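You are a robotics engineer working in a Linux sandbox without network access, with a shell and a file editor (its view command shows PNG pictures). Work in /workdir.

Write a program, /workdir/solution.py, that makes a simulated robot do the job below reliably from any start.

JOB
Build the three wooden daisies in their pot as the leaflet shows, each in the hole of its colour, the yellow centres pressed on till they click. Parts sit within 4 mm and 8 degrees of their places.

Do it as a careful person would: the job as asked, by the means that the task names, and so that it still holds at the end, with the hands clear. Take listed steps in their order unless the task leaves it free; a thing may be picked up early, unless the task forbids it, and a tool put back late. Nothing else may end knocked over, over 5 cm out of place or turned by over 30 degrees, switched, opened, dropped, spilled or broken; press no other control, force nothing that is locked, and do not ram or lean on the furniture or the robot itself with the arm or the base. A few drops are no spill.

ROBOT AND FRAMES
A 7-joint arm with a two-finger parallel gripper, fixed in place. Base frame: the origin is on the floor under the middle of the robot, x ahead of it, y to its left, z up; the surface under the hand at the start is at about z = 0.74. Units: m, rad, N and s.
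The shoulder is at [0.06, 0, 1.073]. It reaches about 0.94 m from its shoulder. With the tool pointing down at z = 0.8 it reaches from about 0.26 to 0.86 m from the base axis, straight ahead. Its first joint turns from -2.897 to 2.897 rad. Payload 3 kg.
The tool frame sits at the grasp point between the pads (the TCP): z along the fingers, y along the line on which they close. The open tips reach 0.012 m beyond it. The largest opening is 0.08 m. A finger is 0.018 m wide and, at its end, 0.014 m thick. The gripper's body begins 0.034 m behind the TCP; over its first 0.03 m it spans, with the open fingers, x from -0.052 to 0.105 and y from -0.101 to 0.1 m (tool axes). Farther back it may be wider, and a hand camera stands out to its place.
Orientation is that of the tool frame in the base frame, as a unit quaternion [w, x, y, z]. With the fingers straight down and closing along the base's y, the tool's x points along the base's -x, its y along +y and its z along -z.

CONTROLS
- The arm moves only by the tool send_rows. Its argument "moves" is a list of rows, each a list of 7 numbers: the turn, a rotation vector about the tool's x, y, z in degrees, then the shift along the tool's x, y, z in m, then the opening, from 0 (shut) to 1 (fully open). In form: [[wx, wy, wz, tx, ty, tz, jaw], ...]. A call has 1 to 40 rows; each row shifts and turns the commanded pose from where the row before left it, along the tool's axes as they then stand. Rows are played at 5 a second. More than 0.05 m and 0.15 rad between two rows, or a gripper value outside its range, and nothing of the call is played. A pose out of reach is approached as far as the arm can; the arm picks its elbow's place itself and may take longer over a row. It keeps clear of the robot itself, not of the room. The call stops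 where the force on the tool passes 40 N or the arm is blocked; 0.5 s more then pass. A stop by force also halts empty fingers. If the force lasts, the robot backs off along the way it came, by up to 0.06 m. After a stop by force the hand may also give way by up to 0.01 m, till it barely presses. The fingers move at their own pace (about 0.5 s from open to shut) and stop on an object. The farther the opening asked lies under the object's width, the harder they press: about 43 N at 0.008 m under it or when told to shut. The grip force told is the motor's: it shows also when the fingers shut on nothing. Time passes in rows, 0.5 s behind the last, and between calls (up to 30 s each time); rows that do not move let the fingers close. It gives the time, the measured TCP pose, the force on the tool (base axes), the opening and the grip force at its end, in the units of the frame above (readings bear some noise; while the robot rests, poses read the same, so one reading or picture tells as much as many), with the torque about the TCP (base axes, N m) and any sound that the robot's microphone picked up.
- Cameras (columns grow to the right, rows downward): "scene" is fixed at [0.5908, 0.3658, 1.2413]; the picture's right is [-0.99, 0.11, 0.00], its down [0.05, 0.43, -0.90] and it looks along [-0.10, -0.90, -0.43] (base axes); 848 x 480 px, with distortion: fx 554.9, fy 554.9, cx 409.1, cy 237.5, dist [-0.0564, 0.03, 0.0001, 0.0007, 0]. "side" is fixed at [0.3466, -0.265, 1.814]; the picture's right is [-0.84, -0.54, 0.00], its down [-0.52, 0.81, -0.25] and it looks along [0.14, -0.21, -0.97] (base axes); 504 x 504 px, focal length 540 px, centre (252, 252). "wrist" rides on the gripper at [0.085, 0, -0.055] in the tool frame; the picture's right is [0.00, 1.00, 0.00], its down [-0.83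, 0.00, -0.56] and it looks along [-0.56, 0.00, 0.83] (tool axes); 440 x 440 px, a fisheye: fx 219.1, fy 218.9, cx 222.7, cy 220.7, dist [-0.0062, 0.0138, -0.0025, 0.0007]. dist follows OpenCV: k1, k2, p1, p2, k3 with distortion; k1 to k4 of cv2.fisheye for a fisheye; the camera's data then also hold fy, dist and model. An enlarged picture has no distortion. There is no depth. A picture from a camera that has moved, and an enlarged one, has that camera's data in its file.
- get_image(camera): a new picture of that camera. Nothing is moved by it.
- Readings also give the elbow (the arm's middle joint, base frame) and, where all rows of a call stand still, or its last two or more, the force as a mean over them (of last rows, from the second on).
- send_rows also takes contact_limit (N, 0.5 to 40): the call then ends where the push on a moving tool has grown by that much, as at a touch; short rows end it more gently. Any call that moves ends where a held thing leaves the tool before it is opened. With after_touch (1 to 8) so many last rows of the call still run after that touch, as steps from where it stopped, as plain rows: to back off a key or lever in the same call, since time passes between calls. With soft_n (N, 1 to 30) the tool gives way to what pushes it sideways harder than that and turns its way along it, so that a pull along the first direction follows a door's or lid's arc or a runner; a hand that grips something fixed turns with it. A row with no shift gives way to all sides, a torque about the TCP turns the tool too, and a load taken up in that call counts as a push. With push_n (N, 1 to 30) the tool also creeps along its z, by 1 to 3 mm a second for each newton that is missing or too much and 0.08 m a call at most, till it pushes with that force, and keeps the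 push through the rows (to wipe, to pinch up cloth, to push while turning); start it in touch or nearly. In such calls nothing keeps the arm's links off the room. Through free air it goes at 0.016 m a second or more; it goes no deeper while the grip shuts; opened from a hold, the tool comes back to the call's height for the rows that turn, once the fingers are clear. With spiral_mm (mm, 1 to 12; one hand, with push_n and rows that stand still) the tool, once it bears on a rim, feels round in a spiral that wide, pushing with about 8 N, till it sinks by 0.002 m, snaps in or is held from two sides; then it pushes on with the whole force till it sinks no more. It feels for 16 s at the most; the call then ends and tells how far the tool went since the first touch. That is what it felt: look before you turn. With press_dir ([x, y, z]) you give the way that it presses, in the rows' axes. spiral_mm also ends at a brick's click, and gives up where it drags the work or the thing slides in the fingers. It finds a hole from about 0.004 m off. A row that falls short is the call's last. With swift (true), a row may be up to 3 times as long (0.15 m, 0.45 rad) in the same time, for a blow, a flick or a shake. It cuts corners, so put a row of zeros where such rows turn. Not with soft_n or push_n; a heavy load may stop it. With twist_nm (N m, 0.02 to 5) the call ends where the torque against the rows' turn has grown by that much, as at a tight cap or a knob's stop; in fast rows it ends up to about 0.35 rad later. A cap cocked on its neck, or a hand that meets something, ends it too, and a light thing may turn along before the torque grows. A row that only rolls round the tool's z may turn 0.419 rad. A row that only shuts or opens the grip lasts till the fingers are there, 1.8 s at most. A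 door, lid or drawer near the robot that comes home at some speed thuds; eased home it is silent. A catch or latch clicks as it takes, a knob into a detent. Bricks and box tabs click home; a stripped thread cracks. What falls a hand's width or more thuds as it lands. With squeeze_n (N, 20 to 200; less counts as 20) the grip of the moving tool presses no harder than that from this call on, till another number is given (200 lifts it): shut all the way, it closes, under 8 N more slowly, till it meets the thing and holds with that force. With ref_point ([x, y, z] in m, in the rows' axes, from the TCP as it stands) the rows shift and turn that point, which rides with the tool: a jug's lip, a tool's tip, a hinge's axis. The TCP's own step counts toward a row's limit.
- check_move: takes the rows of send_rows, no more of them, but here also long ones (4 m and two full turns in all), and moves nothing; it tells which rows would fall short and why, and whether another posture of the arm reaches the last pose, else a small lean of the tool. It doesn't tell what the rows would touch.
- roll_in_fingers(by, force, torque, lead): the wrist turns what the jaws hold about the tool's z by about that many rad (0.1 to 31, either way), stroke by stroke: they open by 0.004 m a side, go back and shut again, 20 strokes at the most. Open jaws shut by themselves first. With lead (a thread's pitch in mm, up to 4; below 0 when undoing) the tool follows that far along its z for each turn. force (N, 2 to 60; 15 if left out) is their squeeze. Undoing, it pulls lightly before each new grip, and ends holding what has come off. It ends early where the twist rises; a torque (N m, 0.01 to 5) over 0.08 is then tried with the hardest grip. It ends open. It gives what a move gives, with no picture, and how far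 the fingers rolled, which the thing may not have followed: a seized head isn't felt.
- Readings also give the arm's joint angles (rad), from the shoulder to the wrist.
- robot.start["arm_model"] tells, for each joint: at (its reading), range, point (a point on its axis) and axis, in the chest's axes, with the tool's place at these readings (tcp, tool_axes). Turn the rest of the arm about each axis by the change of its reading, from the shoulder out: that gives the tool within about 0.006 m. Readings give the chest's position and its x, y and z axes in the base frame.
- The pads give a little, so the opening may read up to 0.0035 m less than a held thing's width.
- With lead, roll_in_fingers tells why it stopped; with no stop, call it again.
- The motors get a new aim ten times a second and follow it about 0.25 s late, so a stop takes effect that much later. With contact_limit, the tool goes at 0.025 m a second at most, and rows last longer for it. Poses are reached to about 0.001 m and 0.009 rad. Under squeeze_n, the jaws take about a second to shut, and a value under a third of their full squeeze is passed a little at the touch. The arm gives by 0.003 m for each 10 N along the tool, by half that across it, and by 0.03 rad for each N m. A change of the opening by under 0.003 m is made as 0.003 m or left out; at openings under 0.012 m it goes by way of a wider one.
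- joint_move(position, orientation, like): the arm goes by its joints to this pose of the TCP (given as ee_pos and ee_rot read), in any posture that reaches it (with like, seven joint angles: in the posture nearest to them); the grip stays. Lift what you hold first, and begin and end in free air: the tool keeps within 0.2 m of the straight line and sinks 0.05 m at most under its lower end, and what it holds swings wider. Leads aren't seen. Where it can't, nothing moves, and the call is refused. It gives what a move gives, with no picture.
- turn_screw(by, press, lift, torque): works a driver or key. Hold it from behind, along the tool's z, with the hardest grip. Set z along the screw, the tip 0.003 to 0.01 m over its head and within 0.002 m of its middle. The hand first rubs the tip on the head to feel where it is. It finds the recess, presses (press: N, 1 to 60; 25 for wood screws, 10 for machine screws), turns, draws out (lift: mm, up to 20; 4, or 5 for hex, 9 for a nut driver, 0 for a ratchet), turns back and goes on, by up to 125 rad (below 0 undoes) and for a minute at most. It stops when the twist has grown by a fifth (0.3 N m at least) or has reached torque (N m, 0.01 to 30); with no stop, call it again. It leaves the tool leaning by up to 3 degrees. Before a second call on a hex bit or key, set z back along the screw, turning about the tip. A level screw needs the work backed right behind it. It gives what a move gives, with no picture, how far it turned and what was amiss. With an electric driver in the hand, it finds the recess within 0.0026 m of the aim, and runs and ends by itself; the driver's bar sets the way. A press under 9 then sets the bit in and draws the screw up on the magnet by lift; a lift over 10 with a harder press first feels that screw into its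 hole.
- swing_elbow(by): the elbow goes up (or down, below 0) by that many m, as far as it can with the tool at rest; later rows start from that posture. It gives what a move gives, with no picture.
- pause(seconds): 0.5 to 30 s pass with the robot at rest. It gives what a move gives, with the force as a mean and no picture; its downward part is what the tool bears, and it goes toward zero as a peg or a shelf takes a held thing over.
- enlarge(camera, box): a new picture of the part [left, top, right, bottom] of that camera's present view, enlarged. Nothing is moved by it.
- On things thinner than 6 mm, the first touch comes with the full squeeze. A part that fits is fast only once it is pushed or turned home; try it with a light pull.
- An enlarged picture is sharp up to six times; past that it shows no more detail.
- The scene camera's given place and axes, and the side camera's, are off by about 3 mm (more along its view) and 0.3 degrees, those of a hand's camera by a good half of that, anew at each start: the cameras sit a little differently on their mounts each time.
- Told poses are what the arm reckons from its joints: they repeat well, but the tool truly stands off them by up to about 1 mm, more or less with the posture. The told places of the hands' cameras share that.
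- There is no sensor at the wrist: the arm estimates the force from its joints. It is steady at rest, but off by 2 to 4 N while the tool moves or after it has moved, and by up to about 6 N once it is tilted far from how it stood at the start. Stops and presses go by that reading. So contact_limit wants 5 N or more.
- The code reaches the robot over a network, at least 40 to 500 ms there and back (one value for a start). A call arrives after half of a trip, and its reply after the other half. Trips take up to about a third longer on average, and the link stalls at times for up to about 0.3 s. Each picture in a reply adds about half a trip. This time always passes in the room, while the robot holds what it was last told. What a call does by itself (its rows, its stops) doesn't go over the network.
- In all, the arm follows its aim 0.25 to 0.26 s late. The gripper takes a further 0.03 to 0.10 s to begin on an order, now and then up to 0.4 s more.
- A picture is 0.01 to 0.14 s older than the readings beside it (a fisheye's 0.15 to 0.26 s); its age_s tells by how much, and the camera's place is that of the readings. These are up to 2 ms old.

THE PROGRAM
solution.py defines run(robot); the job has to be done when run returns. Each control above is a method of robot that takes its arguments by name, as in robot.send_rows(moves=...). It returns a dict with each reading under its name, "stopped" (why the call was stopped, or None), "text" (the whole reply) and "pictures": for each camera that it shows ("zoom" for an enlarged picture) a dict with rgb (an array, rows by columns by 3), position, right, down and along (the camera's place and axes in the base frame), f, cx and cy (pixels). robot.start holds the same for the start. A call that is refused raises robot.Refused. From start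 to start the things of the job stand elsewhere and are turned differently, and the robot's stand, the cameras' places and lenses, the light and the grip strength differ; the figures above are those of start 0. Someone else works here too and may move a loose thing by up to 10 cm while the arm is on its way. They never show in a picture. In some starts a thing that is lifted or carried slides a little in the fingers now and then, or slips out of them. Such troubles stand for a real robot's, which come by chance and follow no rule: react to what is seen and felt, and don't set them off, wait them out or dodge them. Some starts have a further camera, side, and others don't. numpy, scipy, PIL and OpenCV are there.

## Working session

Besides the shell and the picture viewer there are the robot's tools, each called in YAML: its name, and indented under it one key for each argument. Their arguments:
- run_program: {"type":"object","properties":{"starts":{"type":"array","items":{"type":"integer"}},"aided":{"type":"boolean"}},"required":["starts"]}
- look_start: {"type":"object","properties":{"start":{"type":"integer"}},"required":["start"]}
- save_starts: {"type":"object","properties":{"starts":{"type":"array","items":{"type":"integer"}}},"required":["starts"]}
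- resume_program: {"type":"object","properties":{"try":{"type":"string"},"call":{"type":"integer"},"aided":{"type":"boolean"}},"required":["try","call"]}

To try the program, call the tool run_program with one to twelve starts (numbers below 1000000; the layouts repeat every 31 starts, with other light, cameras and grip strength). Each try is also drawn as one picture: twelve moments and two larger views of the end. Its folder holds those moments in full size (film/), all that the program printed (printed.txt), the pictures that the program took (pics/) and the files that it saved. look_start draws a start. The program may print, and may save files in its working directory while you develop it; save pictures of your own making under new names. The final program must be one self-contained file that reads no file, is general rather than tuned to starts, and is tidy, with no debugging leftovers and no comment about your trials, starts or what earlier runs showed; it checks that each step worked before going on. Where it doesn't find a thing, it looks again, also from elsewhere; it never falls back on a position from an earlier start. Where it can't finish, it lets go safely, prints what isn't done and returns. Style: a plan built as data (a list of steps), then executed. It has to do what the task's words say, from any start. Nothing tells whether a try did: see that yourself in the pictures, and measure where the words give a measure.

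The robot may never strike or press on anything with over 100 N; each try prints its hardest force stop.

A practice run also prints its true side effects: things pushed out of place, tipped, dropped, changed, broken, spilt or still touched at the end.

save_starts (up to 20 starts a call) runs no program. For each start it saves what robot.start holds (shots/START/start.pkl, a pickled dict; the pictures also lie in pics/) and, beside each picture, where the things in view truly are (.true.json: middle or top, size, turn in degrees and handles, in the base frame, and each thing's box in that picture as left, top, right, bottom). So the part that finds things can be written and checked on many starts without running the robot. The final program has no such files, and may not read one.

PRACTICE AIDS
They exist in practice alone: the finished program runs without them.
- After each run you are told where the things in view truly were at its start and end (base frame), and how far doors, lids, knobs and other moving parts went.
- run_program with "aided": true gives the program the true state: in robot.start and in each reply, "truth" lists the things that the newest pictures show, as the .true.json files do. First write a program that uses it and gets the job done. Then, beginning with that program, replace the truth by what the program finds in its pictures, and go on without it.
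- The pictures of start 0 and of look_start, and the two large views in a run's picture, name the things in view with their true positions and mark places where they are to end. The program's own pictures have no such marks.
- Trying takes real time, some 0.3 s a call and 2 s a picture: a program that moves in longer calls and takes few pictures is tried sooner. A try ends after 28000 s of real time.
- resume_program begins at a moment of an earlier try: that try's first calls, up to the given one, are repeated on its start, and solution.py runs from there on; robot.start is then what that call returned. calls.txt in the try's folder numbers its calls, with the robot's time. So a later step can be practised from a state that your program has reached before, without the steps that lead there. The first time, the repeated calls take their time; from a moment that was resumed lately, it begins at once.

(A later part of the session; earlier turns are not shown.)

```bash
cd /workdir && cat dev/p3_plan.py; cat dev/dbg.py dev/sab.py dev/reg.py; cat lg.sh
```

```text
# ---------------------------------------------------------------- the arm and its room

AMPLE = 8 * MM
WRIST_RADIUS = 58 * MM
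STRETCHED_ELBOW = 0.56


class Chain:
    """The arm's joints, from the robot's own description of them."""

    def __init__(self, start):
        model = start['arm_model']
        chest = pose(start['chest position'], rigid(start['chest axes']))
        self.at, self.limits = np.array(model['at']), np.array(model['range'])
        self.points = apply(chest, model['point'])
        self.axes = unit(np.array(model['axis']) @ chest[:3, :3].T)
        self.tool = chest @ pose(model['tcp'], rigid(model['tool_axes']))
        self.shoulder = self.points[1]
        self.limits[3, 0] = STRETCHED_ELBOW

    def lines(self, angles):
        """A point on each joint's axis, these axes, and the tool's pose."""
        T, points, axes = np.eye(4), [], []
        for point, axis, change in zip(self.points, self.axes, angles - self.at):
            R = turn(axis * change)
            T = T @ pose(point - R @ point, R)
            points.append(apply(T, point))
            axes.append(T[:3, :3] @ axis)
        return np.array(points), np.array(axes), T @ self.tool

    def follow(self, angles, tool):
        """The joint angles nearest to the given ones that reach a pose, or None."""
        for _ in range(25):
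            points, axes, T = self.lines(angles)
            miss = np.r_[tool[:3, 3] - T[:3, 3], T[:3, :3] @ turn_between(T, tool)]
            if np.abs(miss).max() < 0.5 * MM:
                return angles
            J = np.vstack([np.cross(axes, T[:3, 3] - points).T, axes.T])
            step = J.T @ np.linalg.solve(J @ J.T + 1e-5 * np.eye(6), miss)
            angles = angles + step * min(1, 0.25 / np.abs(step).max())
        return None

    def spare(self, angles):
        """How far each joint is from its nearer limit."""
        return np.minimum(angles - self.limits[:, 0], self.limits[:, 1] - angles)

    def posture(self, tool):
        """The joint angles at a pose when it is reached with the elbow up, or None."""
        azimuth = bearing(tool[:3, 3] - self.shoulder)
        middle = self.limits[6].mean()
        roll = middle + wrap(azimuth - heading_and_lean(tool)[0] - middle)
        return self.follow(np.array([azimuth, 0.5, 0, 1.8, 0, 0.85, roll]), tool)

    def balls(self, angles):
        """Middles of balls that fill the wrist and the forearm."""
        points, axes, _ = self.lines(angles)
        wrist, side = points[5], axes[5]
        over_hand = wrist + np.cross(side, axes[6]) * (np.cross(side, axes[6]) @ (points[6] - wrist))
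        return np.vstack([np.linspace(wrist + 0.01 * side, over_hand, 4),
                          np.linspace(wrist + 0.04 * side, wrist + 0.075 * side, 2),
                          np.linspace(wrist + 0.075 * side - 0.04 * axes[4], points[3], 8)])


def heading_and_lean(tool):
    """A tool's axes as a heading and, in that heading's frame, a rotation vector."""
    flipped = tool[:3, :3] @ tool_axes(0)
    heading = spin_of(flipped)
    return heading, Rotation.from_matrix(turn(-heading * UP) @ flipped).as_rotvec()


def outer_skin(pieces, spacing):
    points = np.vstack([piece.skin(spacing) for piece in pieces])
    return points[np.min([piece.distance(points) for piece in pieces], 0) > -0.1 * MM]


PALM_SKIN = outer_skin(PALM, 7 * MM)
FINGER_SKINS = {side: outer_skin(pieces, 4 * MM) for side, pieces in FINGERS.items()}


def hand_skin(opening, load=()):
    """Points on the hand and on its load in the tool's frame, and the gap that each wants."""
    fingers = [skin + [0, side * opening / 2, 0] for side, skin in FINGER_SKINS.items()]
    points = np.vstack([PALM_SKIN, *fingers, np.reshape(load, (-1, 3))])
    return points, np.where(np.arange(len(points)) < len(PALM_SKIN), 3.5 * MM, 1.0 * MM)


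class Room:
    """The things that the robot has to keep clear of, as (Convex, pose) pairs."""

    def __init__(self, solids):
        self.solids = [(piece, inverse(T)) for piece, T in solids]
        corners = [apply(T, piece.corners) for piece, T in solids]
        self.low = np.array([c.min(0) for c in corners])
        self.high = np.array([c.max(0) for c in corners])

    def gaps(self, points, wanted, ample=AMPLE):
        """For each solid, the room left between it and the points, up to an ample one."""
        gaps = np.full(len(self.solids), ample)
        wanted = np.broadcast_to(wanted, len(points))
        low, high = self.low - wanted.max() - ample, self.high + wanted.max() + ample
        for i in np.flatnonzero(((low < points.max(0)) & (high > points.min(0))).all(1)):
            near = ((points > low[i]) & (points < high[i])).all(1)
            if near.any():
                piece, back = self.solids[i]
                gaps[i] = min(ample, (piece.distance(apply(back, points[near])) - wanted[near]).min())
        return gaps

    def robot_gaps(self, chain, angles, tool, skin):
        return np.minimum(self.gaps(apply(tool, skin[0]), skin[1]),
                          self.gaps(chain.balls(angles), WRIST_RADIUS + 4 * MM))


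def awkwardness(chain, room, tool, opening, rise):
    """A cost for coming straight down to a pose from so high over it; None if that can't be done."""
    points, wanted = hand_skin(opening)
    gaps = AMPLE
    for height in np.linspace(0, rise, int(rise / (15 * MM)) + 2):
        gaps = np.minimum(gaps, room.gaps(apply(tool, points) + height * UP, wanted))
        if gaps.min() < 0:
            return None
    low = chain.posture(tool)
    high = None if low is None else chain.follow(low, shifted(tool, rise * UP))
    if high is None or np.abs(high - low).max() > 0.6:
        return None
    spare = np.minimum(chain.spare(low), chain.spare(high))
    arm_gaps = room.gaps(chain.balls(low), WRIST_RADIUS + 12 * MM, 3 * AMPLE)
    if spare.min() < 0.04 or spare[6] < 0.15 or arm_gaps.min() < 0:
        return None
    return (np.sum((1 - gaps / AMPLE) ** 2) + np.sum((1 - arm_gaps / (3 * AMPLE)) ** 2)
            + 1.5 * np.sum(np.maximum(1 - spare / 0.35, 0) ** 2)
            + 1.5 * max(1 - low[5] / 0.4, 0) ** 2 + 0.2 * low[4] ** 2 + 0.3 * (1 - spare[6] / np.pi) ** 2)


# ---------------------------------------------------------------- paths

def straight(start, by, stride):
    count = int(np.ceil(np.linalg.norm(by) / stride - 1e-6))
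    return [shifted(start, by * (k + 1) / count) for k in range(count)]


def crossing(start, goal, swing, righted):
    """Poses 1 cm and 3 degrees apart from one to another, on which the heading changes by swing.

    If righted, the tool points straight down half way.
    """
    (heading, lean), (_, last_lean) = heading_and_lean(start), heading_and_lean(goal)
    leaning = (2 * max(np.linalg.norm(lean), np.linalg.norm(last_lean)) if righted
               else np.linalg.norm(last_lean - lean))
    way = goal[:3, 3] - start[:3, 3]
    count = int(max(np.linalg.norm(way) / 0.01, np.hypot(swing, leaning) / (2.7 * DEG))) + 1
    poses = []
    for t in np.linspace(0, 1, count + 1):
        shares = (max(1 - 2 * t, 0), max(2 * t - 1, 0)) if righted else (1 - t, t)
        axes = turn((heading + t * swing) * UP) @ turn(shares[0] * lean + shares[1] * last_lean)
        poses.append(pose(start[:3, 3] + t * way, axes @ tool_axes(0)))
    return poses


def clear_heights(room, poses, skin, low):
    """Heights at which the poses pass over what is in their way; if low, no higher than need be."""
    heights = np.array([T[2, 3] for T in poses])
    if low:
        heights[1:-1] = heights.min()
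    lifts, needed = np.arange(0, 0.3, 0.012), np.zeros(len(poses))
    for k, T in enumerate(poses):
        points = apply(T, skin[0]) + (heights[k] - T[2, 3]) * UP
        lift = next((z for z in lifts if room.gaps(points + z * UP, skin[1]).min() >= AMPLE), 0.3)
        needed[k] = heights[k] + lift if lift else 0.0
    heights = np.maximum(heights, maximum_filter1d(needed, 7))
    heights = np.minimum(np.maximum.accumulate(heights), np.maximum.accumulate(heights[::-1])[::-1])
    index = np.arange(len(poses))
    return (heights - 0.01 * np.abs(index[:, None] - index)).max(1)


def route(chain, room, angles, start, goal, skin, low):
    """A clear way to a goal as three legs (up, across, down), or None."""
    swing = wrap(heading_and_lean(goal)[0] - heading_and_lean(start)[0])
    sweep = wrap(bearing(goal[:3, 3] - chain.shoulder) - bearing(start[:3, 3] - chain.shoulder))
    roll = angles[6] + angles[4] * np.cos(angles[5]) + sweep - chain.limits[6].mean()
    swings = sorted((swing, swing - np.sign(swing) * 2 * np.pi), key=lambda s: abs(roll - s))
    at_start = np.minimum(room.robot_gaps(chain, angles, start, skin) - 1 * MM, -0.5 * MM)
    least_spare = np.minimum(chain.spare(angles) - 0.02, 0)

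    def passes(legs):
        posture = angles
        for leg, least in zip(legs, (at_start, 0.9 * AMPLE, -0.5 * MM)):
            for T in leg:
                before, posture = posture, chain.follow(posture, T)
                if (posture is None or np.abs(posture - before).max() > 0.3
                        or (chain.spare(posture) < least_spare).any()
                        or (room.robot_gaps(chain, posture, T, skin) < least).any()):
                    return False
        return True

    for swing in (s for s in swings if abs(roll - s) < np.pi + 0.5):
        ways = [crossing(start, goal, swing, righted) for righted in (False, True)]
        profiles = [clear_heights(room, poses, skin, low) for poses in ways]
        for extra in (0, 0.02, 0.04, 0.07, 0.1, 0.14, 0.19, 0.24, 0.3):
            for poses, heights in zip(ways, profiles):
                heights = np.maximum(heights, min(start[2, 3], goal[2, 3]) + extra)
                across = [shifted(T, (z - T[2, 3]) * UP) for T, z in zip(poses, heights)]
                legs = (straight(start, across[0][:3, 3] - start[:3, 3], 0.008), across[1:],
                        straight(across[-1], goal[:3, 3] - across[-1][:3, 3], 0.008))
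                if passes(legs):
                    return legs
    return None


def way_out(room, start, skin):
    """The shortest level way from a pose to one with nothing overhead; it begins with that pose."""
    for reach, angle in [(0, 0), *itertools.product((0.015, 0.03, 0.045), range(0, 360, 30))]:
        way = [start] + straight(start, reach * level(angle * DEG), 5 * MM)
        if all(room.gaps(apply(T, skin[0]), skin[1]).min() > 0
               for T in way[1:] + straight(way[-1], 0.15 * UP, 0.01)):
            return way
    return [start]


# ---------------------------------------------------------------- grasps

STEEPEST_LEAN = 47 * DEG
PAD_OFFSETS = np.array(list(itertools.product(range(-10, 11), np.arange(-14, 6, 0.5)))) * MM


@dataclass(eq=False)
class Grasp:
    grip: Grip
    hold: np.ndarray    # the part's pose in the tool's frame
    tilt: float         # of the tool against the part's axis
    opening: float      # of the fingers as they come down
    cost: float


def pad_place(part, grip, axes, opening, scene):
    """Where the TCP goes in a part's frame for these tool axes, and how well the pads hold.

    The fingertips keep off the floor.  Unless the tool comes from the side of the part's foot,
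    they also stay over that, so that it can be stood up.
    """
    kind, heights = part.kind, np.arange(grip.span[0] + 0.5 * MM, grip.span[1], MM)
    flat = axes[:, [0, 2]]
    pads = grip.middle + PAD_OFFSETS @ flat.T
    drop = PAD_HALF * np.abs(flat.T @ UP).sum()
    lowest = -PAD_HALF * flat @ np.sign(flat.T @ part.pose[2, :3])
    edge = lowest + np.outer([grip.width / 2, opening / 2 + 15 * MM], [1, -1]).reshape(4, 1) * axes[:, 1]
    tips = apply(part.pose, pads[:, None] + edge)
    free = (tips[..., 2] - scene.floor(tips, -3 * MM) > grip.gap).all(1)
    if axes[2, 2] < 0.3:
        free &= pads[:, 2] - drop > 0.7 * grip.gap
    corners = kind.corners @ axes - [0, grip.middle @ axes[:, 1], 0]
    beside = corners[(np.abs(corners[:, 1]) > grip.width / 2 + 0.1 * MM)
                     & (np.abs(corners[:, 1]) < opening / 2 + 17 * MM)]
    x, z = ((beside[:, None, [0, 2]] - pads @ flat)[..., k] for k in (0, 1))
    free &= ~((np.abs(x) < PAD_HALF + 1.5 * MM) & (z < PAD_HALF + 1.5 * MM)).any(0)
    x, z = ((kind.height * UP - pads) @ flat).T
    free &= (z > -33.5 * MM) | (np.abs(x) > 30 * MM)
    pads, offsets = pads[free], PAD_OFFSETS[free]
    if not free.any():
        return None, 0.0
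    lengths = []
    for line in grip.lines:
        touch = np.outer(heights, UP) + line * np.cross(axes[:, 1], UP)
        inside = PAD_HALF - np.abs((touch @ flat)[:, None] - pads @ flat).max(2)
        lengths.append(ramp(inside, 0.7 * MM, 1.4 * MM).sum(0))
    length = np.min(lengths, 0)
    best = (length - np.linalg.norm(offsets * [0.35, 0.15], axis=1) / MM).argmax()
    return pads[best] - PAD_Z * axes[:, 2], length[best] * MM


def grasps(part, scene):
    """The ways to take a part where it lies, the best first."""
    kind, found, tilts = part.kind, [], np.arange(-180, 180, 7.5) * DEG
    for grip in kind.grips:
        for spin, extra, tilt in itertools.product(kind.spins(), grip.spins, tilts):
            axes = (turn(tilt * UP) @ turn([spin + np.pi / 2, 0, 0]) if grip.endwise
                    else tool_axes(spin + extra, tilt))
            world = part.pose[:3, :3] @ axes
            if world[2, 2] > -np.cos(STEEPEST_LEAN) or abs(world[2, 1]) > np.sin(14 * DEG):
                continue
            for play, pinch in ((5 * MM, 0), (2.8 * MM, 0.6)):
                opening = grip.width + 2 * play
                place, length = pad_place(part, grip, axes, opening, scene)
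                if length > 2.5 * MM:
                    cost = (grip.cost + pinch + 4 * max(1 - length / (7 * MM), 0)
                            + 1.5 * (1 + world[2, 2]) + (world[2, 1] / 0.2) ** 2
                            + (len(grip.spins) > 1) * extra ** 2)
                    found.append(Grasp(grip, inverse(pose(place, axes)), tilt, opening, cost))
    return sorted(found, key=lambda grasp: grasp.cost)


# ======== practice logging (not part of the final program)
import os, sys, time, pickle
np.set_printoptions(precision=2,suppress=True,linewidth=190)
_LOG=open('log.txt','w'); _T0=time.time(); _N=[0]; _TRUTH={}; _CALLS=[0]
def log(*a): print(f'[{time.time()-_T0:5.0f} c{_CALLS[0]}]',*a,file=_LOG,flush=True)
_print=print
def print(*a,**k):
    if 'file' in k or not str(a[0]).startswith('  '): _print(*a,**k)
    if 'file' not in k: log('PRINT',*a)
def ps(T): return f"{np.round(T[:3,3]*1000,1)} lean {lean_of(T)/DEG:.1f} spin {spin_of(T)/DEG:.1f}"
def pt(T):
    h,l=heading_and_lean(T); return f"{np.round(T[:3,3]*1000,1)} head {h/DEG:.0f} tilt {-l[1]/DEG:.0f} roll {l[0]/DEG:.0f}"
def overlay(shape,T,view,screens=(),held=False):
    im=np.ascontiguousarray(np.clip(view.rgb,0,255).astype(np.uint8)[:,:,::-1])
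    W=view.tool@T if held else T
    ch,outer=outline(shape,W,view,screens,200)
    for (u,v),o in zip(view.project(apply(W,shape.edges[ch,0])),outer):
        cv2.circle(im,(int(u*16),int(v*16)),11,(0,0,255) if o else (0,255,255),-1,cv2.LINE_AA,4)
    return im
def _name(shape): return getattr(shape,'name',None) or [k for k,v in globals().items() if v is shape][0]
def _near(name,p):
    n={'yellow centre':'daisy centre','blue stem':'short stem','pink stem':'medium stem','white stem':'long stem'}.get(name,name)
    c=[t for t in _TRUTH.get('all',[]) if t['name']==n]
    if not c: return ''
    t=min(c,key=lambda t:np.linalg.norm(t['centre']-p)); return f"err {(p-t['centre'])*1000} (true yaw {t['yaw']} tilt {t['tilt']})"
_PICS={}
class _P(pickle.Pickler):
    def persistent_id(s,o):
        if isinstance(o,View): return ('view',*o.lens['_id'],o.camera,o.tool,o.hand,o._bal)
        if isinstance(o,(Convex,Shape)): return ('obj',GER[id(o)])
_vinit=View.__init__
def _vi(self,picture,camera=None,tool=None,opening=0.0,balance=(1,1,1)):
    _vinit(self,picture,camera,tool,opening,balance); self._bal=balance
View.__init__=_vi
_fit=fit
def fit(shape,guess,views,leeway,reach=4*MM,screens=(),held=False,pivot=None,most=260):
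    T,s=_fit(shape,guess,views,leeway,reach,screens,held,pivot,most)
    who=sys._getframe(1).f_code.co_name
    if most>=200 and who not in ('find_leaflet','find_stems','<listcomp>','<dictcomp>','best_fit'): _report(who,shape,guess,views,leeway,reach,screens,held,pivot,T,s)
    return T,s
_best=best_fit
def best_fit(shape,guesses,views,leeway,reach=4*MM,screens=(),held=False,pivot=None):
    T,s=_best(shape,guesses,views,leeway,reach,screens,held,pivot)
    _report(sys._getframe(1).f_code.co_name.replace('search','measure_hold'),shape,guesses[0],views,leeway,reach,screens,held,pivot,T,s); return T,s
def _report(who,shape,guess,views,leeway,reach,screens,held,pivot,T,s):
    if 1:
        _N[0]+=1; name=_name(shape); W=views[-1].tool@T if held and views else T
        log(f'  fit#{_N[0]} {who} {name}{" held" if held else ""} n={len(views)} score {s:.2f} {ps(T) if not held else T[:3,3]*1000} moved {(T[:3,3]-guess[:3,3])*1000} {turn_between(guess,T)/DEG}',_near(name,apply(W,shape.middle)))
        os.makedirs('fits',exist_ok=True)
        _P(open(f'fits/{_N[0]:03d}.pkl','wb')).dump(dict(shape=shape,guess=guess,views=views,leeway=leeway,reach=reach,screens=list(screens),held=held,pivot=pivot,result=T,score=s,who=who,truth=_TRUTH.get('all')))
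        if views: cv2.imwrite(f'fits/{_N[0]:03d}.jpg',np.hstack([overlay(shape,T,v,screens,held) for v in views]))
class _Robot:
    def __init__(s,r): s._r=r; s.start=r.start; s.Refused=r.Refused
    def __getattr__(s,n):
        f=getattr(s._r,n)
        def g(**k):
            _CALLS[0]+=1
            try: r=f(**k)
            except Exception as e: log('REFUSED',n,e); raise
            for c,p in (r.get('pictures') or {}).items(): p['_id']=(_CALLS[0],c)
            if r.get('truth') is not None:
                seen=r['truth']; _TRUTH['all']=seen+[t for t in _TRUTH.get('all',[]) if not any(u['name']==t['name'] and (np.linalg.norm(np.subtract(u['centre'],t['centre']))<.02 or t['name'] not in('daisy centre','leaf sleeve')) for u in seen)]
            if n=='swing_elbow': log('    swing',np.array(r['ee_pos'])*1000,'q',np.array(r['joint angles']),r['stopped'])
            if n=='send_rows':
                o={a:b for a,b in k.items() if a!='moves'}
                if o or r['stopped'] or r.get('heard') or len(k['moves'])>3: log(f'    rows {len(k["moves"])} {o} ->',np.array(r['ee_pos'])*1000,'F',r['ft_force'],'open',r['opening'],r['finger_force'],'q',np.array(r['joint angles']),(r['stopped'] or '')[:150],r.get('heard') or '')
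            return r
        return g
_identify=identify
def identify(sightings,scene,screens):
    t=time.time(); p=_identify(sightings,scene,screens); f=sightings[0]
    log('identify',f.colour,len(sightings),'at',apply(inverse(scene.board),f.middle)*1000,f'area {f.area*1e6:.0f} len {f.length*1000:.0f} ->',p and p.kind.name,f'{time.time()-t:.1f}s')
    if 1:
        _N[0]+=1; os.makedirs('fits',exist_ok=True); log(f'  ident#{_N[0]}')
        _P(open(f'fits/{_N[0]:03d}.pkl','wb')).dump(dict(sightings=[s.__dict__ for s in sightings],scene=dict(pot=scene.pot,board=scene.board,leaflet=scene.leaflet),parts=[(q.kind.name,q.pose,q.daisy) for q in scene.parts],truth=_TRUTH.get('all')))
    if p is None: _N[0]+=1; log(f'  pic#{_N[0]}'); cv2.imwrite(f'fits/{_N[0]:03d}.jpg',np.hstack([np.clip(s.view.rgb,0,255).astype(np.uint8)[:,:,::-1] for s in sightings]))
    return p
_route=route
def route(chain,room,angles,start,goal,skin,low):
    t=time.time(); legs=_route(chain,room,angles,start,goal,skin,low)
    log('  route to',pt(goal),legs and [len(l) for l in legs],legs and [int(T[2,3]*1000) for T in legs[1][::6]],f'{time.time()-t:.1f}s'); return legs
_choices=Builder.choices
def _ch(self,part,daisy,*a):
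    t=time.time(); c=_choices(self,part,daisy,*a)
    log(' choices',part.kind.name,apply(inverse(self.scene.board),part.middle())*1000,len(c),[(float(round(x.cost,1)),round(x.grasp.tilt/DEG),int(x.detour)) for x in c[:4]],f'{time.time()-t:.1f}s'); return c
Builder.choices=_ch
_shoves=Builder.shoves
def _sh(self,part):
    t=time.time(); c=_shoves(self,part); log(' shoves',part.kind.name,ps(part.pose),len(c),c and (pt(c[0][0]),(c[0][-1]-c[0][0])[:3,3]*1000),f'{time.time()-t:.1f}s'); _print('shove',part.kind.name,len(c)); return c
Builder.shoves=_sh
def save_state(b,step):
    os.makedirs('states',exist_ok=True)
    h={k:v for k,v in b.hand.__dict__.items() if k not in('robot','chain','lens')}
    d=dict(hand=h,chain=b.hand.chain.__dict__,lens={k:v for k,v in b.hand.lens.items() if k!='rgb'},scene=dict(pot=b.scene.pot,board=b.scene.board,leaflet=b.scene.leaflet),
           parts=[(p.kind.name,p.pose,p.daisy) for p in b.scene.parts],step=PLAN.index(step) if step in PLAN else -1)
    pickle.dump(d,open(f'states/{_CALLS[0]}.pkl','wb'))
def load_state(robot,d):
    b=Builder.__new__(Builder); b.hand=Hand.__new__(Hand); b.hand.__dict__.update(d['hand']); b.hand.robot=robot
    b.hand.chain=Chain.__new__(Chain); b.hand.chain.__dict__.update(d['chain']); b.hand.lens=dict(d['lens'],rgb=np.zeros((440,440,3),np.uint8))
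    b.scene=Scene(**d['scene'],parts=[Part(KINDS[n],T,da) for n,T,da in d['parts']]); b.load=b.grip=b.hold=b.last_seen=None
    return b
_carry=carry_out
def carry_out(builder,step):
    log('=== STEP',step); save_state(builder,step); r=_carry(builder,step); sc=builder.scene
    if step.action=='survey' and r: pickle.dump(dict(pot=sc.pot,board=sc.board,leaflet=sc.leaflet,parts=[(p.kind.name,p.pose) for p in sc.parts]),open('scene.pkl','wb'))
    return r
_run=run
def run(robot):
    try: (globals().get('experiment') or _run)(_Robot(robot))
    except Exception:
        import traceback; log(traceback.format_exc()); raise


# ======== practice only: let parts go on purpose, to try the recovery
import random, zlib
DROP={'stem':0.1,'sleeve':0.55,'bloom':0.1,'centre':0.15}; MISSPIN=0.35; SALT=6; UPTO=99
_rng=random.Random(); _B=[None]; _dropped=set()
_binit=Lookout.__init__
def _bi(self,robot):
    _binit(self,robot); _B[0]=self; _rng.seed(zlib.crc32(np.asarray(robot.start['pictures']['wrist']['rgb']).tobytes())+SALT)
Lookout.__init__=_bi
_go=Hand.go
def _sgo(self,legs):
    b=_B[0]
    if b is not None and b.load is not None and getattr(b,'sab',None):
        b.sab=False; poses=[T for leg in legs for T in leg]; k=max(1,int(_rng.random()*len(poses)))
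        _go(self,[poses[:k]]); log('SABOTAGE drop',b.load.name,f'at {k}/{len(poses)}',self.tool[:3,3]*1000); _print('SABOTAGE drop',b.load.name,np.round(self.tool[:3,3],3))
        self.jaw=b.grip.width+6*MM; self.follow([self.aim]+poses[k:k+12:2]+[poses[min(k+12,len(poses)-1)]]*2); self.grip(0.0)
        raise Mishap('the arm stopped on its way: the held thing left the tool')
    _go(self,legs)
Hand.go=_sgo
_mount=Builder.mount
def _smount(self,name,daisy):
    if (name,daisy) not in _dropped:
        _dropped.add((name,daisy)); self.sab=_rng.random()<DROP[name.split()[-1]]
        self.misspin=(name.endswith(('sleeve','bloom')) and _rng.random()<MISSPIN)*_rng.choice([-1,1])*_rng.uniform(7,35 if name=='leaf sleeve' else 18)*DEG
        if self.misspin: log('SABOTAGE spin',name,self.misspin/DEG); _print('SABOTAGE spin',name,round(self.misspin/DEG))
    _mount(self,name,daisy)
_thread=Builder.thread; _seat=Scene.seat
def _sthread(self,daisy):
    Scene.seat=lambda sc,kind,d:_seat(sc,kind,d)@upright((0,0,0),self.misspin)
    try: _thread(self,daisy)
    finally: Scene.seat=_seat
Builder.thread=_sthread
Builder.mount=_smount

_carry0=carry_out
def carry_out(builder,step):
    if step in PLAN[UPTO:-1]: return True
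    return _carry0(builder,step)
REG={}
for _n,_s in [*KINDS.items(),('POT',POT),('BOARD',BOARD),('LEAFLET',LEAFLET),('TIPS',OPEN_FINGERTIPS)]:
    REG[_n]=_s
    for _a in ('pieces','bulk'):
        for _i,_p in enumerate(getattr(_s,_a)): REG[f'{_n}.{_a}.{_i}']=_p
for _i,_p in enumerate(PALM+FINGERS[1]+FINGERS[-1]+[WALL]): REG[f'hand.{_i}']=_p
GER={id(v):k for k,v in REG.items()}
#!/bin/bash
# lg.sh run from-pattern [to-pattern]: condensed log
awk -v a="$2" -v b="${3:-ZZZZ}" '$0~a{on=1} on&&$0~b&&!($0~a){exit} on' /workdir/runs/$1*/log.txt | grep -v "route to.*\]\|squeeze_n.*\]  $\|rows .* {} .*\]  $" | sed 's/np.float64//g; s/ q \[[^]]*\]//; s/contact_limit/cl/; s/  */ /g; s/(true yaw/(yaw/' | cut -c1-${W:-200}
```

```bash
cd /workdir && ls runs | tail -14; cat runs/033_start96/printed.txt | head -40; echo ------; cat runs/033_start97/printed.txt | head -40; ls runs/033_start96
```

```text
030_start102
030_start103
030_start104
030_start106
030_start107
030_start108
031_start103
032_start103
033_start93
033_start94
033_start95
033_start96
033_start97
033_start98
SABOTAGE drop leaf sleeve [0.57 0.14 0.94]
mount the leaf sleeve of the blue daisy: the arm stopped on its way: the held thing left the tool
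SABOTAGE spin leaf sleeve 11
SABOTAGE drop leaf sleeve [0.64 0.12 0.96]
mount the leaf sleeve of the pink daisy: the arm stopped on its way: the held thing left the tool
SABOTAGE spin leaf sleeve -18
shove leaf sleeve 0
mount the leaf sleeve of the white daisy: no leaf sleeve can be reached
shove leaf sleeve 0
mount the leaf sleeve of the white daisy: no leaf sleeve can be reached
shove leaf sleeve 0
mount the leaf sleeve of the white daisy: no leaf sleeve can be reached
shove leaf sleeve 0
mount the leaf sleeve of the white daisy: no leaf sleeve can be reached
shove leaf sleeve 0
mount the leaf sleeve of the white daisy: no leaf sleeve can be reached
shove leaf sleeve 0
mount the leaf sleeve of the white daisy: no leaf sleeve can be reached
shove leaf sleeve 0
mount the leaf sleeve of the white daisy: no leaf sleeve can be reached
shove leaf sleeve 0
mount the leaf sleeve of the white daisy: no leaf sleeve can be reached
shove leaf sleeve 0
mount the leaf sleeve of the white daisy: no leaf sleeve can be reached
shove leaf sleeve 0
mount the leaf sleeve of the white daisy: no leaf sleeve can be reached
Not done: mount the leaf sleeve of the white daisy; align the leaf sleeve of the white daisy; mount the large blue bloom of the blue daisy; align the large blue bloom of the blue daisy; mount the large pink bloom of the pink daisy; align the large pink bloom of the pink daisy; mount the large white bloom of the white daisy; align the large white bloom of the white daisy; mount the small white bloom of the pink daisy; align the small white bloom of the pink daisy; mount the small pink bloom of the white daisy; align the small pink bloom of the white daisy; mount the yellow centre of the blue daisy; press the yellow centre of the blue daisy; mount the yellow centre of the pink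 daisy; press the yellow centre of the pink daisy; mount the yellow centre of the white daisy; press the yellow centre of the white daisy; align the leaf sleeve of the blue daisy; align the leaf sleeve of the pink daisy; align the leaf sleeve of the white daisy; inspect; withdraw
------
SABOTAGE drop blue stem [0.72 0.22 0.86]
mount the blue stem of the blue daisy: the arm stopped on its way: the held thing left the tool
mount the blue stem of the blue daisy: the blue stem is not where it was
SABOTAGE drop pink stem [0.63 0.22 0.89]
mount the pink stem of the pink daisy: the arm stopped on its way: the held thing left the tool
mount the pink stem of the pink daisy: the pink stem has slid in the fingers
mount the leaf sleeve of the blue daisy: the leaf sleeve is not where it was
SABOTAGE drop leaf sleeve [0.78 0.34 0.81]
mount the leaf sleeve of the blue daisy: the arm stopped on its way: the held thing left the tool
SABOTAGE spin leaf sleeve 22
mount the leaf sleeve of the pink daisy: the leaf sleeve has slid in the fingers
shove leaf sleeve 44
SABOTAGE drop leaf sleeve [0.6  0.01 0.94]
mount the leaf sleeve of the white daisy: the arm stopped on its way: the held thing left the tool
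SABOTAGE spin small pink bloom -8
SABOTAGE drop small pink bloom [0.63 0.05 0.97]
mount the small pink bloom of the white daisy: the arm stopped on its way: the held thing left the tool
shove small pink bloom 0
mount the small pink bloom of the white daisy: no small pink bloom can be reached
shove small pink bloom 0
mount the small pink bloom of the white daisy: no small pink bloom can be reached
shove small pink bloom 1
shove small pink bloom 1
shove small pink bloom 0
mount the small pink bloom of the white daisy: no small pink bloom can be reached
shove small pink bloom 2
shove small pink bloom 2
mount the small pink bloom of the white daisy: no small pink bloom can be found
shove small pink bloom 2
mount the small pink bloom of the white daisy: no small pink bloom can be found
mount the small pink bloom of the white daisy: the small pink bloom is not where it was
mount the small pink bloom of the white daisy: no small pink bloom can be found
mount the small pink bloom of the white daisy: no small pink bloom can be found
mount the small pink bloom of the white daisy: no small pink bloom can be found
Not done: mount the small pink bloom of the white daisy; align the small pink bloom of the white daisy; mount the yellow centre of the blue daisy; press the yellow centre of the blue daisy; mount the yellow centre of the pink daisy; press the yellow centre of the pink daisy; mount the yellow centre of the white daisy; press the yellow centre of the white daisy; align the leaf sleeve of the blue daisy; align the leaf sleeve of the pink daisy; align the leaf sleeve of the white daisy; inspect; withdraw
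calls.txt
film
film.png
fits
log.txt
pics
printed.txt
scene.pkl
solution.py
states
```

```bash
cd /workdir && cp -r dev dev_v8 && awk 'length>100{print FILENAME": "FNR": "length}' dev/p*.py | awk '{print $1, $3}' | sort | uniq -c | head -50; which pyflakes flake8 black ruff; python3 -c "import pyflakes" 2>&1
```

```text
      1 dev/p1_geom.py: 103
      2 dev/p2_vision.py: 101
      1 dev/p2_vision.py: 102
      1 dev/p2_vision.py: 103
      1 dev/p2_vision.py: 104
      2 dev/p3_plan.py: 101
      1 dev/p3_plan.py: 102
      1 dev/p3_plan.py: 105
      1 dev/p3_plan.py: 106
      1 dev/p4_robot.py: 101
      4 dev/p4_robot.py: 102
      2 dev/p4_robot.py: 103
      2 dev/p4_robot.py: 104
      2 dev/p4_robot.py: 105
      1 dev/p4_robot.py: 110
      1 dev/p5_look.py: 101
      2 dev/p5_look.py: 102
      1 dev/p5_look.py: 104
      2 dev/p5_look.py: 105
      1 dev/p5_look.py: 106
      1 dev/p5_look.py: 107
      1 dev/p5_look.py: 109
      9 dev/p6_job.py: 101
      6 dev/p6_job.py: 102
      5 dev/p6_job.py: 103
      6 dev/p6_job.py: 104
      6 dev/p6_job.py: 105
      5 dev/p6_job.py: 106
      2 dev/p6_job.py: 107
      3 dev/p6_job.py: 108
      2 dev/p6_job.py: 109
      1 dev/p6_job.py: 110
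Traceback (most recent call last):
  File "<string>", line 1, in <module>
    import pyflakes
ModuleNotFoundError: No module named 'pyflakes'which: no pyflakes in (/usr/local/sbin:/usr/local/bin:/usr/sbin:/usr/bin:/sbin:/bin)
which: no flake8 in (/usr/local/sbin:/usr/local/bin:/usr/sbin:/usr/bin:/sbin:/bin)
which: no black in (/usr/local/sbin:/usr/local/bin:/usr/sbin:/usr/bin:/sbin:/bin)
which: no ruff in (/usr/local/sbin:/usr/local/bin:/usr/sbin:/usr/bin:/sbin:/bin)
```

```bash
cd /workdir && cat ed.py; awk 'length>100{print FILENAME":"FNR": "$0}' dev/p*.py | sed 's#dev/##'
```

```text
def sub(f,a,b):
    s=open(f).read(); assert s.count(a)==1,(f,s.count(a),a[:60]); open(f,'w').write(s.replace(a,b))
def between(f,a,b,new):
    s=open(f).read(); assert s.count(a)==1,(f,s.count(a),a[:60]); i=s.index(a); j=s.index(b,i); open(f,'w').write(s[:i]+new+s[j:])
G,V,P,R,L,J,D=('/workdir/dev/'+n+'.py' for n in 'p1_geom p2_vision p3_plan p4_robot p5_look p6_job dbg'.split())
p1_geom.py:333:         Convex([(x, y, z + dz) for x, z in ((82, -70), (22, -94)) for y in (-6, 6) for dz in (-6, 6)])]
p2_vision.py:79:             self.cache[blur] = [cv2.Sobel(soft, cv2.CV_32F, *d, scale=gain) for d in ((1, 0), (0, 1))]
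p2_vision.py:171:     between = 0.5 * (left[at] - right[at]) / np.minimum(left[at] - 2 * middle[at] + right[at], -1e-6)
p2_vision.py:198:                 point, across, offset, grain, merit = match_edges(shape, W, view, chosen, outer, reach)
p2_vision.py:201:                 found.append((rows, offset, grain, merit, np.full(len(merit), min(1, 30 / len(merit)))))
p2_vision.py:208:             weight = share * merit / noise ** 2 / (1 + ((offset - rows @ step) / (1.5 * noise)) ** 2)
p3_plan.py:60:         over_hand = wrist + np.cross(side, axes[6]) * (np.cross(side, axes[6]) @ (points[6] - wrist))
p3_plan.py:107:                 gaps[i] = min(ample, (piece.distance(apply(back, points[near])) - wanted[near]).min())
p3_plan.py:116:     """A cost for coming straight down to a pose from so high over it; None if that can't be done."""
p3_plan.py:133:             + 1.5 * max(1 - low[5] / 0.4, 0) ** 2 + 0.2 * low[4] ** 2 + 0.3 * (1 - spare[6] / np.pi) ** 2)
p3_plan.py:247:     edge = lowest + np.outer([grip.width / 2, opening / 2 + 15 * MM], [1, -1]).reshape(4, 1) * axes[:, 1]
p4_robot.py:36:             rows = [[*(turn_between(A, B) / DEG).tolist(), *apply(inverse(A), B[:3, 3]).tolist(), jaw]
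p4_robot.py:117:         reply = self.robot.enlarge(camera='wrist', box=[*corner.tolist(), *(corner + 2 * half).tolist()])
p4_robot.py:157:         return self.eye + (self.middle - self.eye) * (z - self.eye[2]) / (self.middle[2] - self.eye[2])
p4_robot.py:161:         if self.colour in ('blue', 'pink', 'white') and self.area < max(0.3 * self.length ** 2, 3e-4):
p4_robot.py:223:         """By how much leaves or petals have to turn to lie as the leaflet shows; 0 if near enough."""
p4_robot.py:287:             guesses.append((misfit + 0.3 * abs(a.length + b.length - 50 * MM), upright(place, spin)))
p4_robot.py:304:         for lean, heading, spin, slide, lift in itertools.product(leans, headings, spins, slides, lifts):
p4_robot.py:316:         feet = [patch.at_height(floor) + (k * MM - patch.length / 2) * away for k in range(-20, 10, 6)]
p4_robot.py:326:                 [*resting([90], around, [np.pi / 2]), *resting([45], around), *resting([180], spins=halfway)],
p4_robot.py:341:     ring, hole = (apply(foot_up, circle(radius * MM, z * MM, 16)) for radius, z in ((5.5, 0), (1.2, 1)))
p4_robot.py:382:                 T, score = fit(kind, guess, views[:2], (6, 6, 4, 9, 9, 12), 6 * MM, screens, most=110)
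p4_robot.py:385:                     best = max(best, (score * min(1, shown / 0.6), kind, T), key=lambda entry: entry[0])
p5_look.py:20:         """The legs of a clear way to a goal, or None; it goes sideways under what hangs over its ends."""
p5_look.py:21:         hand, room, skin, low = self.hand, Room(self.scene.solids()), self.skin(), self.load is not None
p5_look.py:44:             costs = [awkwardness(hand.chain, room, goal, k * FULL_OPENING, 0.0) for k in (0, 0.5, 1)]
p5_look.py:95:         spots = [(x, y, 0) for x in np.arange(-0.39, 0.4, 0.02) for y in np.arange(-0.15, 0.16, 0.02)]
p5_look.py:98:         pixels = pixels[overview.inside(pixels) & ~overview.hidden(points, self.scene.screens(), -0.005)]
p5_look.py:145:             searches.insert(int(self.scene.on_pot(self.last_seen)), lambda: self.search_near(self.last_seen))
p5_look.py:151:         """Add the parts seen from these lookouts on a level square, and drop those that have left."""
p5_look.py:160:             colours = {KINDS[name].colour for name in self.scene.missing()} | set(() if on_pot else HUES)
p5_look.py:186:         shown = overview.inside(pixels, 30) & ~overview.hidden(points, self.scene.screens([part]), -3 * MM)
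p6_job.py:10: NUDGES = sorted((1.2 * MM * np.array([i + j % 2 / 2, 0.87 * j]) for i in range(-5, 6) for j in range(-2, 3)),
p6_job.py:57:         """The turns on its seat in which a part that is held so can be built in, with their costs."""
p6_job.py:61:         for spin in kind.spins() if hold[2, 2] < -np.cos(STEEPEST_PLACING) and not grip.endwise else ():
p6_job.py:74:         order = np.argsort([0.05 * np.linalg.norm(spot - near) - gap for spot, gap in zip(spots, free)])
p6_job.py:79:         at rest; or None.  A part that cannot be stood up is laid so that the hand can lean over its top."""
p6_job.py:81:         spots, across = self.free_spots(kind, near, scene), level(0) if grip.endwise else hold[1, :3]
p6_job.py:92:             return 5 + 2 * T[:3, 2] @ unit(place - chain.shoulder) + min(cost or 8 for cost in costs)
p6_job.py:94:         for (gap, steepest), (lean, tips), spot in itertools.product(RELEASES, kind.rests.items(), spots):
p6_job.py:100:                 if tool[2, 2] < -np.cos(steepest) and things.gaps(apply(T, kind.skin), 12 * MM).min() > 0:
p6_job.py:104:                         found.append((cost + (tip / 25) ** 2 + (lean and taking_anew(at_rest)), T, at_rest))
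p6_job.py:110:         """A function that tells what it costs to come down to a grasp, or None if that can't be done."""
p6_job.py:117:             cost = awkwardness(self.hand.chain, others, tool, grasp.opening, hover_height(part, tool))
p6_job.py:131:                     grasp, detour) for grasp in grasps(part, scene) for detour in {True, daisy is None}]
p6_job.py:139:                 ends[key] = self.best_setting_down(kind, grasp.grip, grasp.hold, part.middle(), rest)
p6_job.py:141:                 ends[key] = min(self.placings(kind, grasp.grip, grasp.hold, daisy, rest), default=None)
p6_job.py:217:         return max(self.grip.width - 4.5 * MM, 3 * MM) < self.hand.opening < self.grip.width + 3 * MM
p6_job.py:259:         hand.shift(max(hover_height(other, hand.tool) for other in (part, *around)) * UP, stride=8 * MM)
p6_job.py:262:         """Let go of a load as it hangs, as low as it goes, and over a free spot if there is a way."""
p6_job.py:265:             legs = self.way_to(pose(spot + 0.2 * UP, tool_axes(bearing(spot - hand.chain.shoulder))))
p6_job.py:270:             lambda T: awkwardness(hand.chain, room, T, hand.opening + 2 * RELEASE_PLAY, 0.0) is not None,
p6_job.py:309:             return (0.5 * things.gaps(place[None], 0.0, 0.1).min() - 0.1 * ~scene.on_board(place, 20 * MM)
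p6_job.py:311:                     + 0.04 * self.can_take(moved, scene.without(part), options[::len(options) // 25 + 1]))
p6_job.py:316:             slides = list(itertools.takewhile(lambda slide: (things.gaps(skin + slide, 0.0) > least).all(),
p6_job.py:321:             for heading, tilt, roll in itertools.product(range(0, 360, 30), range(-60, 61, 15), (0, -18, 18)):
p6_job.py:322:                 axes = tool_axes(bearing(way) + heading * DEG, tilt * DEG) @ turn([roll * DEG, 0, 0])
p6_job.py:330:                     lambda k: awkwardness(chain, others, shifted(T, slides[k] + RUN_UP * way), 0.0, 0.0)
p6_job.py:339:         """Push along the first of these lists of poses that the shut fingertips can get to, if any."""
p6_job.py:383:             choices = [choice for part in parts for choice in self.choices(part, daisy, detour_cost)]
p6_job.py:399:         height = travel_on_stem(kind, self.hold, self.scene, daisy)[0] - 12 * MM * (not kind.is_stem)
p6_job.py:442:             if cost is not None and not hidden((T @ hand.mount)[:3, 3], mate[None], screens, -4 * MM)[0]:
p6_job.py:518:         scene.parts.append(Part(kind, seat @ upright((0, 0, 0), spin), daisy) if sits else Part(kind, T))
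p6_job.py:533:         """See what became of a part that was lost over the pot, and of the leaves that it may have hit.
p6_job.py:537:         sleeves = [part for part in self.scene.parts if part.daisy and part.kind.name == 'leaf sleeve']
p6_job.py:547:         """Carry a load from the back of the board to beside the pot, not over the gap behind that."""
p6_job.py:574:         for leaf, heading, tilt in itertools.product((0, 180), range(0, 360, 15), range(-60, 61, 15)):
p6_job.py:578:                    @ pose(tips - TIP_Z * axes[:, 2], axes) for k in range(40 + int(abs(angle) / DEG))]
p6_job.py:585:                     found.append((cost + abs(tilt) / 60 + touch / 20, arc[:1] + arc[::-3][::-1] + arc[-1:]))
p6_job.py:589:         """Turn a bloom on its stem in the fingers, if they can get to it; tells whether they could."""
p6_job.py:615:         guesses = [part.pose @ upright((0, 0, 0), spin * DEG) for spin in range(0, 360 // kind.order, 9)]
p6_job.py:616:         T, score = best_fit(kind, guesses, views, (1.5, 1.5, 1, 1, 1, 6), 3 * MM, self.scene.screens([part]))
p6_job.py:621:         """Turn leaves or petals until they lie as the leaflet shows, as far as the fingers get there."""
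p6_job.py:657:         ready, inward = shifted(tool, 6 * MM * UP), -unit((tool[:3, 3] - hand.chain.shoulder) * [1, 1, 0])
p6_job.py:665:                 shifted(start, -3 * MM * UP), depth * (SWERVE * inward - UP), 5 * MM), contact_limit=force)
p6_job.py:681:         tool = self.pose_over(daisy, 11 * MM, width + 18 * MM, lambda T: 6 * abs(T[:3, 1] @ unit(off)))
p6_job.py:768:     *(Step(action, part, daisy) for part, daisy in LEAVES + BLOOMS for action in ('mount', 'align')),
```

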